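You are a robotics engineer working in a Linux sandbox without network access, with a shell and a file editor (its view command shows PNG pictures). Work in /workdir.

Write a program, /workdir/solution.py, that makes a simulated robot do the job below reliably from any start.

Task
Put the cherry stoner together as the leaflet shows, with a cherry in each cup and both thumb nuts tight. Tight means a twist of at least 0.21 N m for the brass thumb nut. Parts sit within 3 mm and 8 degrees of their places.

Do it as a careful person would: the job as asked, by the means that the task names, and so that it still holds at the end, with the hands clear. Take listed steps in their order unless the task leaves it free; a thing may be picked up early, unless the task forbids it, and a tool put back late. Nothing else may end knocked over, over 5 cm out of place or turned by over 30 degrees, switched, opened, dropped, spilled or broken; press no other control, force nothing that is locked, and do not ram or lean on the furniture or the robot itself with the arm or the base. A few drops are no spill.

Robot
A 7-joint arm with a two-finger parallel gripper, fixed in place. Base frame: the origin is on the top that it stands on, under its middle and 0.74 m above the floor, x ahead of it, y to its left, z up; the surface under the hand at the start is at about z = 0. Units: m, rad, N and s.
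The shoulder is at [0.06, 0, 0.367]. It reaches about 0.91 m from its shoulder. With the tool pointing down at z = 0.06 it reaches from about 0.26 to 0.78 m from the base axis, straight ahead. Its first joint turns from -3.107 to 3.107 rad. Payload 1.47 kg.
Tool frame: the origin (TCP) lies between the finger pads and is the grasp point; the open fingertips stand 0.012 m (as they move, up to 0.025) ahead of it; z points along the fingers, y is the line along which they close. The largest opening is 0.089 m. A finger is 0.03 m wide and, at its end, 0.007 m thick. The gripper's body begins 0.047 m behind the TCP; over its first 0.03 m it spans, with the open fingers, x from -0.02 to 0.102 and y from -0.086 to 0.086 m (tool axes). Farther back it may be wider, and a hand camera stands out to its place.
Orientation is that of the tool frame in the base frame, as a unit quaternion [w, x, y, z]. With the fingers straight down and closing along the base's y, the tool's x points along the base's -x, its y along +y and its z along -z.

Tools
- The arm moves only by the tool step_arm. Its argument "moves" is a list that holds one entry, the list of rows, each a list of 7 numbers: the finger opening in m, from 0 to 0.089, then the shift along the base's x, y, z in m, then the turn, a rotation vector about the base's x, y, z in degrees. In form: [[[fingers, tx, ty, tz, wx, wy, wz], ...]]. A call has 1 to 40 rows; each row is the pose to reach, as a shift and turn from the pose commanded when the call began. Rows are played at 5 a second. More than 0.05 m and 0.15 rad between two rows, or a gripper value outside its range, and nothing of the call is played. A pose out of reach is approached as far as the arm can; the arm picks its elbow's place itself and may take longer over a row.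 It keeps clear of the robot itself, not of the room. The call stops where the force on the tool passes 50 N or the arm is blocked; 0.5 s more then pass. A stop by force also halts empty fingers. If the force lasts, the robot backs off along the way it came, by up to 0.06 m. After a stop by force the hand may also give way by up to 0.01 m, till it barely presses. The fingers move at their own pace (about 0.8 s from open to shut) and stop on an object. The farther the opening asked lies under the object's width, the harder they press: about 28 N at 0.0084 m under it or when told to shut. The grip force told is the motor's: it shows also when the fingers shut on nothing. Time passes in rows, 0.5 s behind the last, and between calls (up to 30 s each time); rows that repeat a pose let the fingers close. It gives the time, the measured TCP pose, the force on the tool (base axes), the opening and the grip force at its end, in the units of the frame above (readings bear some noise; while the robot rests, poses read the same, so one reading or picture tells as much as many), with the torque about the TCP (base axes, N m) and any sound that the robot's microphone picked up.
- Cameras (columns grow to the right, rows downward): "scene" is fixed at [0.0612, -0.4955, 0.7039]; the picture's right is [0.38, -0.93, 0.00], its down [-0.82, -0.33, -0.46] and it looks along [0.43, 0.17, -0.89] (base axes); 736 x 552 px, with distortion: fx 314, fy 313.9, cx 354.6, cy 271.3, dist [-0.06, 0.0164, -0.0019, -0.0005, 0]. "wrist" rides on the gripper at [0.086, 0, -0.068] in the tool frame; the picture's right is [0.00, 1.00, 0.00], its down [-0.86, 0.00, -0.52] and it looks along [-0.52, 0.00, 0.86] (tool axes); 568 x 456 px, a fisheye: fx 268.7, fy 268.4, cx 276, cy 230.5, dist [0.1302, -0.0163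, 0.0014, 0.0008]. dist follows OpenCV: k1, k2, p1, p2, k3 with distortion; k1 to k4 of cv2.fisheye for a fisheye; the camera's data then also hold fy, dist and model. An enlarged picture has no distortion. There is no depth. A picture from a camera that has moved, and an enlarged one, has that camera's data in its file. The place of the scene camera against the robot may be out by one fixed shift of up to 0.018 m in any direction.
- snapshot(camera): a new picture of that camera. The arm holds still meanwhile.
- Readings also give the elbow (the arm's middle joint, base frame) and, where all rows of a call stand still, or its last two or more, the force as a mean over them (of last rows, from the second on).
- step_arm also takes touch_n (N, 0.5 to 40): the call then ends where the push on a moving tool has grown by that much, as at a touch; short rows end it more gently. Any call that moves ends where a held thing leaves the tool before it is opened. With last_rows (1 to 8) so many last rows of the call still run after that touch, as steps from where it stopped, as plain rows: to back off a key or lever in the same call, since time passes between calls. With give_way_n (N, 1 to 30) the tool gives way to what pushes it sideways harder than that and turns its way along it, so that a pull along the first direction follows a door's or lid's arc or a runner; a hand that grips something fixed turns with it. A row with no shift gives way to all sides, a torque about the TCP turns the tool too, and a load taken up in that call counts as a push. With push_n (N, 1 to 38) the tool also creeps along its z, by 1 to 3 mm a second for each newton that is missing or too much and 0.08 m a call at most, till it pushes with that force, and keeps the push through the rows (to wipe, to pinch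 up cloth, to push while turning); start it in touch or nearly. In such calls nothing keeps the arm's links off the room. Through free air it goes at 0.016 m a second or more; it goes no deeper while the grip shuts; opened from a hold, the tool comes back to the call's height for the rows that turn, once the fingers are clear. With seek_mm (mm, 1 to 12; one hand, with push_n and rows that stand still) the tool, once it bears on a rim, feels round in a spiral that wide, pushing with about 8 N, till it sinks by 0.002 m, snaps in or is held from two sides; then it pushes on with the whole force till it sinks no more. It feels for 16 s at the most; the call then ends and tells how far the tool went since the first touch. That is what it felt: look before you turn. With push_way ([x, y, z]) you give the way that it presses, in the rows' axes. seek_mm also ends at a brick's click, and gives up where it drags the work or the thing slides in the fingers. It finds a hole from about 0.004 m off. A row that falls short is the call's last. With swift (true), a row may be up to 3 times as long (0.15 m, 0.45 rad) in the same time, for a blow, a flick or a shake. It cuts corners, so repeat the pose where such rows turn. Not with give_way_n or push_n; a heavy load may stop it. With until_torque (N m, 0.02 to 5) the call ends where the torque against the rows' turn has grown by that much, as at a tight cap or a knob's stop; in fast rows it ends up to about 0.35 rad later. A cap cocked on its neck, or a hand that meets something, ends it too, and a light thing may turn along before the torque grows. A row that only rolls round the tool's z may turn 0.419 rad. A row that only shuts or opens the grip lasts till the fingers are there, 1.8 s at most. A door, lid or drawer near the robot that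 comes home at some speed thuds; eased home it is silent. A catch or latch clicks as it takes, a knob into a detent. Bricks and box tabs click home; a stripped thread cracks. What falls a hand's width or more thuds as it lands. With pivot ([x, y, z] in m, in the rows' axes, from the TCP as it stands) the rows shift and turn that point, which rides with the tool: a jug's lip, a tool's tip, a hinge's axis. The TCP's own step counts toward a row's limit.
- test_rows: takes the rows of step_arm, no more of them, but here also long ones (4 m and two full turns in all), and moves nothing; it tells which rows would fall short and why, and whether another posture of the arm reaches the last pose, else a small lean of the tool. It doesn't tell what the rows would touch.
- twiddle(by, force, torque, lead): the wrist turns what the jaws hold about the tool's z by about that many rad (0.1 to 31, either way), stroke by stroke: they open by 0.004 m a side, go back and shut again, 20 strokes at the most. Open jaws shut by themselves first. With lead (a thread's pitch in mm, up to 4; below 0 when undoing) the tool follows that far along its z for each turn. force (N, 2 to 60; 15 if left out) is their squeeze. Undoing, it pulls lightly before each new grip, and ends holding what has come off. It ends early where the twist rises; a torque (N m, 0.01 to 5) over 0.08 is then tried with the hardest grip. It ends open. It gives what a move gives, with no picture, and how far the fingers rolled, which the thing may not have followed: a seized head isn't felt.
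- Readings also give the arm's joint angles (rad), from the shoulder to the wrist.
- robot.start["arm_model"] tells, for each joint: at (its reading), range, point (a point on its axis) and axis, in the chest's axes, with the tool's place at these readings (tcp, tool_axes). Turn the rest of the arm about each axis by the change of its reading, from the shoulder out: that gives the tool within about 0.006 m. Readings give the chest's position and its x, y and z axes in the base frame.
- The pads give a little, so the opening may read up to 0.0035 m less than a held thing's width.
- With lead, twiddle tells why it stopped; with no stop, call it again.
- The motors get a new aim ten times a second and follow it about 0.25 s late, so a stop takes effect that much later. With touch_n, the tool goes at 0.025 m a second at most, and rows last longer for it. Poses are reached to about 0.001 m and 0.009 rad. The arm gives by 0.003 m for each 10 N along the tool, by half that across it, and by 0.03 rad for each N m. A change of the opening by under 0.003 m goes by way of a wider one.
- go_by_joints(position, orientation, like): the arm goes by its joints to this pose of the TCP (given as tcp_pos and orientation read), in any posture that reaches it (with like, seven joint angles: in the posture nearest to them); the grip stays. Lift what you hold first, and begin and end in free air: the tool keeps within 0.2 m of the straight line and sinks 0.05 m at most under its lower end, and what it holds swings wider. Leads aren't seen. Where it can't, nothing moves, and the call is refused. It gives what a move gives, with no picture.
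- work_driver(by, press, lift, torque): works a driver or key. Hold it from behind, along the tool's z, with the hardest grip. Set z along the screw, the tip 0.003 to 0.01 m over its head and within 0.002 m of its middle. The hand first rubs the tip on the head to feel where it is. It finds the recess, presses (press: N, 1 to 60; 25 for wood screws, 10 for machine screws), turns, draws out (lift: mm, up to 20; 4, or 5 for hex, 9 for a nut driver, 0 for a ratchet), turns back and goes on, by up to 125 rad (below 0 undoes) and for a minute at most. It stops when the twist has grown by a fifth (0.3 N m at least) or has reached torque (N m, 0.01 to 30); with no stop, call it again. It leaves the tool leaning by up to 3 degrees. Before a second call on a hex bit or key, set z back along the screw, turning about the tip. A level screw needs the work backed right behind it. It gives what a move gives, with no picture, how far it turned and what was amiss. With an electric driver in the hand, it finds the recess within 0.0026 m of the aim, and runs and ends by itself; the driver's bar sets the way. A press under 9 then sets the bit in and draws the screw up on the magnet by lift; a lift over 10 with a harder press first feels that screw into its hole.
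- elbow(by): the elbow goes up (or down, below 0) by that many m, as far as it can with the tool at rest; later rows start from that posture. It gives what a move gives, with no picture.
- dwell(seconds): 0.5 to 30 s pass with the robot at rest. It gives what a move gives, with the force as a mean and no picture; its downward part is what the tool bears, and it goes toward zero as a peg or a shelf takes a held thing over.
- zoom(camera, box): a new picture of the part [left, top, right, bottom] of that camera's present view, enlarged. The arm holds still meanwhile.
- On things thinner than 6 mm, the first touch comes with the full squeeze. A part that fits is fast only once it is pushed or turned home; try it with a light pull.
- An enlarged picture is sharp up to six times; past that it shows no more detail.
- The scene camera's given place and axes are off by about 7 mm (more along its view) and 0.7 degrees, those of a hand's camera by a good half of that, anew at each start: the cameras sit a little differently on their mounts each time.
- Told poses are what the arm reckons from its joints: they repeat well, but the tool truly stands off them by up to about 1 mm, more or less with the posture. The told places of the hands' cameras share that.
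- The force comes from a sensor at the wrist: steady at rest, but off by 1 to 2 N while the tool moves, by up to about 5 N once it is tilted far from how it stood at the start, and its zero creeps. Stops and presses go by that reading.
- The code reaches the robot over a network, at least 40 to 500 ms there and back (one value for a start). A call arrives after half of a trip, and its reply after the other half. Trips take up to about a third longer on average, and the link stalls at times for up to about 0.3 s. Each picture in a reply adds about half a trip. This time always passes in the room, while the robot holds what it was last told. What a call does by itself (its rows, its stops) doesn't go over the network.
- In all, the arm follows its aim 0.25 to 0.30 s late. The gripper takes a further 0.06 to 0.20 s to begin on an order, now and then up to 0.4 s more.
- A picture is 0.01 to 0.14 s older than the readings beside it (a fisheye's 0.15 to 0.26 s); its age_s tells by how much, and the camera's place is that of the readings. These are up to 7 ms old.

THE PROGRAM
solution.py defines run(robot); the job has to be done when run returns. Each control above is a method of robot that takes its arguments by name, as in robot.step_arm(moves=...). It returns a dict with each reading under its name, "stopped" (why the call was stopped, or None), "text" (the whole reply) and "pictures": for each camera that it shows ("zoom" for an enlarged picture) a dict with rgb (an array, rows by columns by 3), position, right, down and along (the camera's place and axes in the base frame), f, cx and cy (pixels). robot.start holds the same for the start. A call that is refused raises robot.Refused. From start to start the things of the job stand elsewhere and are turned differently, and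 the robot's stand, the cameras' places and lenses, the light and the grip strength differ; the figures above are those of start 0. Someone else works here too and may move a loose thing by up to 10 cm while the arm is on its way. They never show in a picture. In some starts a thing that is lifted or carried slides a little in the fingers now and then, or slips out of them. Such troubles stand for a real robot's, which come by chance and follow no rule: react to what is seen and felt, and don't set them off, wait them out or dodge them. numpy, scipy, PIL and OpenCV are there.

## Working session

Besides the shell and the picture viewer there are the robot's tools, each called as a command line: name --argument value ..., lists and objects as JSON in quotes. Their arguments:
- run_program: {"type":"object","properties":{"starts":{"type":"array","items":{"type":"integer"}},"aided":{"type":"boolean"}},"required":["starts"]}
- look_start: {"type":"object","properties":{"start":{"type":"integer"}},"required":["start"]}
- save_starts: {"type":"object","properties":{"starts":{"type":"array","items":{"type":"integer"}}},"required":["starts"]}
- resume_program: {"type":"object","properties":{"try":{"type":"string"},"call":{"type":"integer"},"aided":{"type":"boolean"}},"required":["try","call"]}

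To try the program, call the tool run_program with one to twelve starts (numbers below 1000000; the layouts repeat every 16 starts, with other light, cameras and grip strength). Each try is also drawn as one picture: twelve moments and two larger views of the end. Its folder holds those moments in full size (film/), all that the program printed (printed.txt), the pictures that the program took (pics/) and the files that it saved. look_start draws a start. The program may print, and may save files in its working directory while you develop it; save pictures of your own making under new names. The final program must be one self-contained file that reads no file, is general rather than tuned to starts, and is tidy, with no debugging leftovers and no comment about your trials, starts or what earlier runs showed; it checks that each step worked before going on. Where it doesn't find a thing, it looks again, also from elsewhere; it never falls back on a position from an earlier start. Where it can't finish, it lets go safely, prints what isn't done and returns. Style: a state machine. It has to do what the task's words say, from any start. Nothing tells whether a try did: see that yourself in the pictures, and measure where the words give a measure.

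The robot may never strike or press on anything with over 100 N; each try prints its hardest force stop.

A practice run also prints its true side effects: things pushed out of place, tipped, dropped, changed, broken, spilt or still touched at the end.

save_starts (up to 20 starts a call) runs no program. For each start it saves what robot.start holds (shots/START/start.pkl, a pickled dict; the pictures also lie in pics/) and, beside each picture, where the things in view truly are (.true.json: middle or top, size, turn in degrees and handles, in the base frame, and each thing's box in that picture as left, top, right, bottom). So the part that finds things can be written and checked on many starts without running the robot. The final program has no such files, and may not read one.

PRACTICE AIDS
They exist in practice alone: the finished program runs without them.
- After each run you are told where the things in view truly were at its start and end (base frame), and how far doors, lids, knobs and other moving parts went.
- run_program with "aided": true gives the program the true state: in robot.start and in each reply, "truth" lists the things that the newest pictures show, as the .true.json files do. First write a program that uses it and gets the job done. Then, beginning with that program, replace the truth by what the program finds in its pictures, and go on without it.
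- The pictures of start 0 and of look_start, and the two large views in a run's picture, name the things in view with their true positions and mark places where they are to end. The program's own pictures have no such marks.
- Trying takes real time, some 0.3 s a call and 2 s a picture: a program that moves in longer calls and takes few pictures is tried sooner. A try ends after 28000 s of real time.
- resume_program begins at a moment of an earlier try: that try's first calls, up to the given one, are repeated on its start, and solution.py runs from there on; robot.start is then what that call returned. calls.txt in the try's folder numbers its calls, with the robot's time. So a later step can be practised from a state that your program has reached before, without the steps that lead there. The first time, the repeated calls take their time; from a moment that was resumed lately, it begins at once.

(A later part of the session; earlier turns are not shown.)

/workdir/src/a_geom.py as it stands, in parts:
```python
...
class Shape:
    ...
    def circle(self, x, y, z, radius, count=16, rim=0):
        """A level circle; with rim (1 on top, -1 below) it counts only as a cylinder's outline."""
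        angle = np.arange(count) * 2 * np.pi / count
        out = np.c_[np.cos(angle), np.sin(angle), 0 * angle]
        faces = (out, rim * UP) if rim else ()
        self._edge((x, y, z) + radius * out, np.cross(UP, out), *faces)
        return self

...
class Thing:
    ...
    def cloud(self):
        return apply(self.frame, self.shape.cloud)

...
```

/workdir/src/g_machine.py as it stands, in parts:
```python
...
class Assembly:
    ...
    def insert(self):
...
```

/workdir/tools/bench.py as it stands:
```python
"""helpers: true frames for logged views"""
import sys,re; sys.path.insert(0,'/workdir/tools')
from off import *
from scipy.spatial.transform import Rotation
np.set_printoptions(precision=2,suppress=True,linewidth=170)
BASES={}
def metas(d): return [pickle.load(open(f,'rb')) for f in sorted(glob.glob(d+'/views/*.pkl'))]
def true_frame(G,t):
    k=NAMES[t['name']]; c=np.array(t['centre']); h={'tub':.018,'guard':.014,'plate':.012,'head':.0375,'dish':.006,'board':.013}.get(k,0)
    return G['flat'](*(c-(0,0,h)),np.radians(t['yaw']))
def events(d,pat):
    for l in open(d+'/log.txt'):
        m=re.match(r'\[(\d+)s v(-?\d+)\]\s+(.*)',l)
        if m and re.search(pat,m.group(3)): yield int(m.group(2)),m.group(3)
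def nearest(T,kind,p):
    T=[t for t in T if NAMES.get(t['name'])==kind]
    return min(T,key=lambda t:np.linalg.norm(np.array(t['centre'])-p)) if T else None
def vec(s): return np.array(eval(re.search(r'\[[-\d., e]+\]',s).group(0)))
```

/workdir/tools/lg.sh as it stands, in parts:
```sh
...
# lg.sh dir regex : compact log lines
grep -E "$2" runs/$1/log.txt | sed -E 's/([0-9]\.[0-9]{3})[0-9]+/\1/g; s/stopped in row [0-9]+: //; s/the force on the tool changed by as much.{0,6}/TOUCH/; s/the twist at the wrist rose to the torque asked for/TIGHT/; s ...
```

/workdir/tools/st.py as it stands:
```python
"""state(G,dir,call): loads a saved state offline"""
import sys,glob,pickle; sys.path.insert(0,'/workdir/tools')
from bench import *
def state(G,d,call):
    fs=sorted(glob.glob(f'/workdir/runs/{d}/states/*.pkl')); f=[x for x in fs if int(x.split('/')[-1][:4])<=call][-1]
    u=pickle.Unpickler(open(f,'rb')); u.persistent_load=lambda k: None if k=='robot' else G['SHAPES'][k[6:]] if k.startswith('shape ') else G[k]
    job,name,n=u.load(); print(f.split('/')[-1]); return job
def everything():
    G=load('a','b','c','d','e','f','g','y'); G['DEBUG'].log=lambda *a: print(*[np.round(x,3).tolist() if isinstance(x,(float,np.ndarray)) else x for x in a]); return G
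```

```bash
cd /workdir && for d in 56 62; do grep -h "twiddle" runs/021_start$d/trace.txt | sed -e "s/'force': 20,//" -e "s/'lead.*}//" -e "s/the twist at the wrist rose to the torque asked for/TORQUE/" | cut -c1-170; echo; done; grep -h twiddle runs/022_start*/log.txt | cut -c1-150; python tools/stats.py '021*' | cut -c1-170
```

```text
773 twiddle   {'by': 25,'torque': 0.07, -> 1096s [401.6,-224.6,158.5] F[-0.3,-0.2,0.3] T[0.02,-0.03,-0.04] gap 44.4 0.0N  
774 twiddle   {'by': 25,'torque': 0.07, -> 1158s [402.1,-224.9,154.9] F[-0.4,-0.4,0.4] T[0.07,-0.02,-0.03] gap 44.0 0.0N  
775 twiddle   {'by': 25,'torque': 0.07, -> 1192s [402.0,-224.9,154.0] F[-0.3,-0.3,0.4] T[0.04,-0.02,-0.02] gap 44.0 0.1N TORQUE 
776 twiddle   {'by': -4.5,'torque': 0.3, -> 1216s [401.9,-224.6,154.8] F[-0.5,-0.3,0.6] T[0.04,-0.04,-0.03] gap 44.0 0.2N  
816 twiddle   {'by': 25,'torque': 0.3, -> 1332s [577.9,-225.2,157.6] F[-0.5,-0.5,0.1] T[0.08,-0.05,-0.01] gap 44.9 0.0N  
817 twiddle   {'by': 25,'torque': 0.3, -> 1393s [577.8,-225.3,154.4] F[-0.4,-0.3,0.1] T[0.05,-0.04,-0.01] gap 44.4 0.1N  
818 twiddle   {'by': 25,'torque': 0.3, -> 1426s [577.5,-224.7,153.6] F[-0.6,-0.4,0.2] T[0.06,-0.07,-0.01] gap 44.4 0.1N TORQUE 
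819 twiddle   {'by': 25,'torque': 0.3, -> 1438s [576.9,-223.5,153.4] F[-0.4,-0.4,0.3] T[0.07,-0.03,-0.01] gap 44.4 0.1N TORQUE 
838 twiddle   {'by': 25,'torque': 0.3, -> 1486s [402.2,-225.3,153.7] F[-0.4,-0.2,0.3] T[0.03,-0.05,-0.01] gap 44.4 0.1N TORQUE 
839 twiddle   {'by': 25,'torque': 0.3, -> 1498s [402.3,-225.4,153.4] F[-0.6,-0.1,0.1] T[0.02,-0.06,0.0] gap 44.4 0.0N TORQUE 
863 twiddle   {'by': 25,'torque': 0.3, -> 1591s [576.7,-225.6,155.9] F[-0.6,0.1,0.2] T[-0.03,-0.06,-0.01] gap 45.6 0.0N TORQUE 
864 twiddle   {'by': 25,'torque': 0.3, -> 1614s [578.1,-225.3,155.2] F[-0.5,0.1,-0.1] T[-0.02,-0.06,0.0] gap 44.4 0.1N TORQUE 
889 twiddle   {'by': 25,'torque': 0.3, -> 1654s [401.7,-225.0,154.8] F[-0.8,-0.1,0.0] T[0.01,-0.09,-0.01] gap 44.4 0.1N TORQUE 
890 twiddle   {'by': 25,'torque': 0.3, -> 1666s [401.7,-224.9,153.9] F[-0.4,0.0,0.1] T[-0.01,-0.03,0.0] gap 44.4 0.1N TORQUE 

735 twiddle   {'by': 25,'torque': 0.07, -> 997s [351.9,-224.8,159.7] F[-0.1,1.0,-0.2] T[-0.15,-0.03,0.01] gap 44.4 0.0N  
736 twiddle   {'by': 25,'torque': 0.07, -> 1058s [351.9,-225.3,155.7] F[0.4,0.5,-0.3] T[-0.08,0.03,0.02] gap 44.4 0.1N  
737 twiddle   {'by': 25,'torque': 0.07, -> 1094s [352.2,-225.6,154.4] F[0.5,0.8,-0.1] T[-0.11,0.07,0.01] gap 44.1 0.0N TORQUE 
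738 twiddle   {'by': -4.5,'torque': 0.3, -> 1117s [351.8,-225.5,154.8] F[0.1,0.4,0.1] T[-0.06,0.01,0.01] gap 44.1 0.1N  
788 twiddle   {'by': 25,'torque': 0.3, -> 1240s [527.7,-225.1,158.2] F[0.0,0.6,-0.6] T[-0.09,-0.01,0.0] gap 44.1 0.0N  
789 twiddle   {'by': 25,'torque': 0.3, -> 1301s [527.5,-224.9,154.8] F[0.0,0.4,-0.2] T[-0.05,0.01,-0.01] gap 44.1 0.1N  
790 twiddle   {'by': 25,'torque': 0.3, -> 1334s [527.4,-224.6,153.4] F[0.0,0.8,-0.1] T[-0.11,0.01,-0.01] gap 44.1 0.0N TORQUE 
791 twiddle   {'by': 25,'torque': 0.3, -> 1406s [527.9,-225.0,153.7] F[-0.1,0.4,-0.4] T[-0.05,-0.02,0.0] gap 44.4 0.0N TORQUE 
817 twiddle   {'by': 25,'torque': 0.3, -> 1462s [352.1,-225.5,154.4] F[-0.1,0.6,-0.1] T[-0.08,-0.02,0.0] gap 45.3 0.1N TORQUE 
818 twiddle   {'by': 25,'torque': 0.3, -> 1536s [352.6,-225.2,153.1] F[0.0,0.6,-0.1] T[-0.07,0.01,-0.01] gap 44.4 0.0N TORQUE 
840 twiddle   {'by': 25,'torque': 0.3, -> 1583s [527.9,-224.4,153.4] F[0.3,0.7,0.2] T[-0.09,0.04,-0.01] gap 44.1 0.1N TORQUE 
841 twiddle   {'by': 25,'torque': 0.3, -> 1626s [528.4,-225.7,153.0] F[-0.1,0.8,0.1] T[-0.1,0.0,-0.02] gap 44.1 0.1N TORQUE 
862 twiddle   {'by': 25,'torque': 0.3, -> 1663s [351.5,-224.1,153.7] F[0.1,1.0,-0.1] T[-0.13,0.01,-0.01] gap 44.1 0.1N TORQUE 
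863 twiddle   {'by': 25,'torque': 0.3, -> 1676s [351.0,-223.6,153.4] F[-0.3,0.8,0.0] T[-0.12,-0.03,0.0] gap 44.4 0.0N TORQUE 

[438s v31] twiddle 18.5 False 0.1646 [(14.0, 0.14)]
[502s v32] twiddle 15.708 False 0.1614 [(-166.0, 0.137)]
[539s v33] twiddle 5.411 True 0.1597 [(-152.0, 0.135)]
[638s v45] twiddle (1.466, True) [(-169.0, 0.135)] 638.2
[652s v46] twiddle (0.017, True) [(-169.0, 0.135)] 652.4
[390s v31] twiddle 18.326 False 0.1643 [(-76.0, 0.14)]
[454s v32] twiddle 15.708 False 0.1625 [(109.0, 0.137)]
[492s v33] twiddle 5.428 True 0.1615 [(116.0, 0.135)]
[606s v45] twiddle (6.405, True) [(99.0, 0.135)] 606.0
[623s v46] twiddle (1.012, True) [(99.0, 0.135)] 622.8
board cand true n 0 [] med  | false 17 [0.98 0.98 0.97 0.97 0.93]
board fit true n 0 [] med  | false 1 [0.86]
board merit true n 0 [] med  | false 17 [1. 1. 1. 1. 1.]
board sum true n 0 [] med  | false 17 [1.98 1.98 1.88 1.72 1.69]
cherry cand true n 36 [0.43 0.44 0.46 0.47] med 0.68 | false 2 [0.57 0.43]
cherry confirm true n 108 [0.5  0.56 0.58 0.59] med 0.81 | false 0 []
cherry fit true n 36 [0.47 0.52 0.52 0.53] med 0.63 | false 0 []
cherry merit true n 36 [0.78 0.82 0.84 0.84] med 0.95 | false 2 [0.59 0.58]
cherry sits true n 36 [0.61 0.63 0.64 0.67] med 0.76 | false 0 []
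cherry sum true n 0 [] med  | false 2 [1.15 1.02]
dish cand true n 0 [] med  | false 6 [1.   1.   0.96 0.92 0.84]
dish merit true n 0 [] med  | false 6 [1. 1. 1. 1. 1.]
dish sum true n 0 [] med  | false 6 [2.   2.   1.96 1.92 1.84]
guard cand true n 6 [0.83 0.83 0.86 0.87] med 0.87 | false 0 []
guard confirm true n 30 [0.67 0.71 0.8  0.8 ] med 0.92 | false 0 []
guard fit true n 10 [0.65 0.66 0.67 0.71] med 0.73 | false 0 []
guard merit true n 6 [0.75 0.93 0.95 0.97] med 0.96 | false 0 []
guard sits true n 6 [0.74 0.74 0.75 0.8 ] med 0.77 | false 0 []
head cand true n 6 [0.79 0.82 0.89 0.92] med 0.91 | false 0 []
head confirm true n 9 [0.84 0.88 0.95 0.95] med 0.96 | false 0 []
head fit true n 4 [0.71 0.76 0.87 0.91] med 0.82 | false 0 []
head merit true n 6 [0.97 0.97 0.98 0.98] med 0.98 | false 0 []
head sits true n 5 [0.76 0.9  0.94 0.95] med 0.94 | false 0 []
nut cand true n 11 [0.63 0.71 0.77 0.81] med 0.84 | false 50 [0.61 0.57 0.57 0.56 0.55]
nut confirm true n 36 [0.6  0.68 0.74 0.76] med 0.92 | false 0 []
nut fit true n 8 [0.7 0.7 0.7 0.7] med 0.71 | false 30 [0.49 0.48 0.47 0.47 0.46]
nut merit true n 11 [0.54 0.83 0.84 0.86] med 0.98 | false 50 [0.66 0.61 0.59 0.58 0.58]
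nut sits true n 15 [0.65 0.69 0.73 0.74] med 0.84 | false 0 []
nut sum true n 0 [] med  | false 50 [1.28 1.15 1.07 1.04 1.02]
plate cand true n 7 [0.64 0.7  0.73 0.79] med 0.79 | false 0 []
plate confirm true n 21 [0.53 0.58 0.59 0.67] med 0.89 | false 0 []
plate fit true n 7 [0.61 0.68 0.69 0.71] med 0.71 | false 0 []
plate merit true n 7 [0.96 0.99 1.   1.  ] med 1.0 | false 0 []
plate sits true n 6 [0.7  0.77 0.79 0.8 ] med 0.8 | false 0 []
spring cand true n 26 [0.53 0.59 0.61 0.61] med 0.69 | false 1 [0.47]
spring confirm true n 74 [0.   0.53 0.59 0.7 ] med 0.83 | false 285 [1. 1. 1. 1. 1.]
spring fit true n 34 [0.43 0.46 0.51 0.52] med 0.61 | false 157 [0.83 0.83 0.81 0.81 0.81]
spring merit true n 26 [0.46 0.68 0.73 0.81] med 0.97 | false 1 [0.52]
spring sits true n 9 [0.78 0.84 0.89 0.89] med 0.93 | false 1 [0.41]
spring sum true n 0 [] med  | false 1 [0.99]
tub cand true n 8 [0.83 0.83 0.83 0.87] med 0.87 | false 8 [0.5  0.42 0.4  0.39 0.3 ]
tub confirm true n 18 [0.68 0.7  0.71 0.71] med 0.82 | false 0 []
tub fit true n 8 [0.55 0.55 0.59 0.7 ] med 0.72 | false 0 []
tub merit true n 8 [0.87 0.88 0.96 0.98] med 0.98 | false 8 [1.   0.99 0.98 0.95 0.92]
tub sits true n 6 [0.72 0.77 0.79 0.83] med 0.81 | false 0 []
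tub sum true n 0 [] med  | false 8 [1.4  1.4  1.35 1.31 1.3 ]
```

```bash
cd /workdir && cat > /tmp/c1.py <<'E'
import sys; sys.path.insert(0,'/workdir/tools')
from st import *
G=everything()
import cv2
from scipy.spatial import cKDTree
ims=[]
for d in (48,49,51,52,56,62):
    job=state(G,f'021_start{d}',70); S=job.scene
    im=np.full((420,420,3),255,np.uint8)
    px=lambda p:(int(210-(p[1]+0.15)*300),int(330-p[0]*300))
    for p in S.surface[S.surface[:,2]<0.012]: cv2.circle(im,px(p),1,(215,215,215),-1)
    for t in S.fixed+S.loose:
        for p in t.cloud[::3]: im[px(p)[1]%420,px(p)[0]%420]=(0,160,0)
    C=S.clutter[np.argsort(S.clutter[:,2])]
    tab=cKDTree(S.surface[np.abs(S.surface[:,2])<0.012][:,:2]); high=cKDTree(C[C[:,2]>0.06][:,:2])
    for p in C:
        near=len(tab.query_ball_point(p[:2],0.012))
        col=(0,0,0) if p[2]>0.06 else (255,128,0) if near>=4 else (0,0,255)
        cv2.circle(im,px(p),1,col,-1)
    ims.append(im)
cv2.imwrite('/workdir/viz/a.png',cv2.resize(np.vstack([np.hstack(ims[:3]),np.hstack(ims[3:])]),None,fx=1.2,fy=1.2))
E
python /tmp/c1.py
```

```text
0027_survey.pkl
0033_survey.pkl
0027_survey.pkl
0027_survey.pkl
0027_survey.pkl
0027_survey.pkl
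```

View /workdir/viz/a.png

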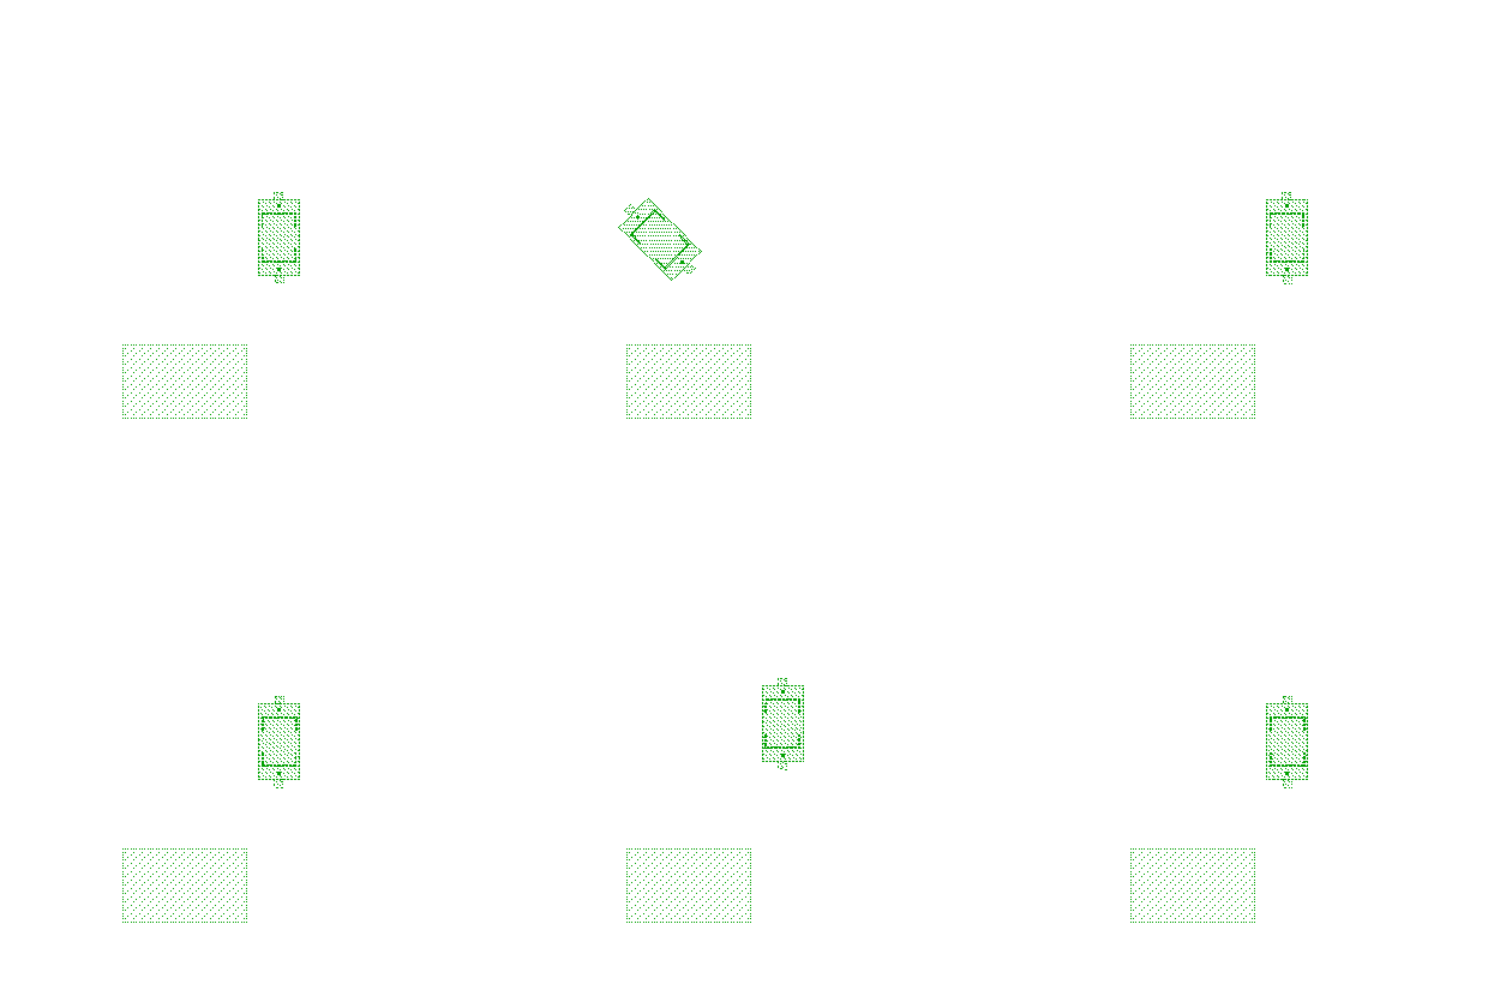

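```bash
cd /workdir && sed -i "s/,70); S/,125); S/" /tmp/c1.py && python /tmp/c1.py
```

```text
0082_survey.pkl
0121_reach.pkl
0120_locate.pkl
0113_insert.pkl
0121_check.pkl
0121_locate.pkl
```

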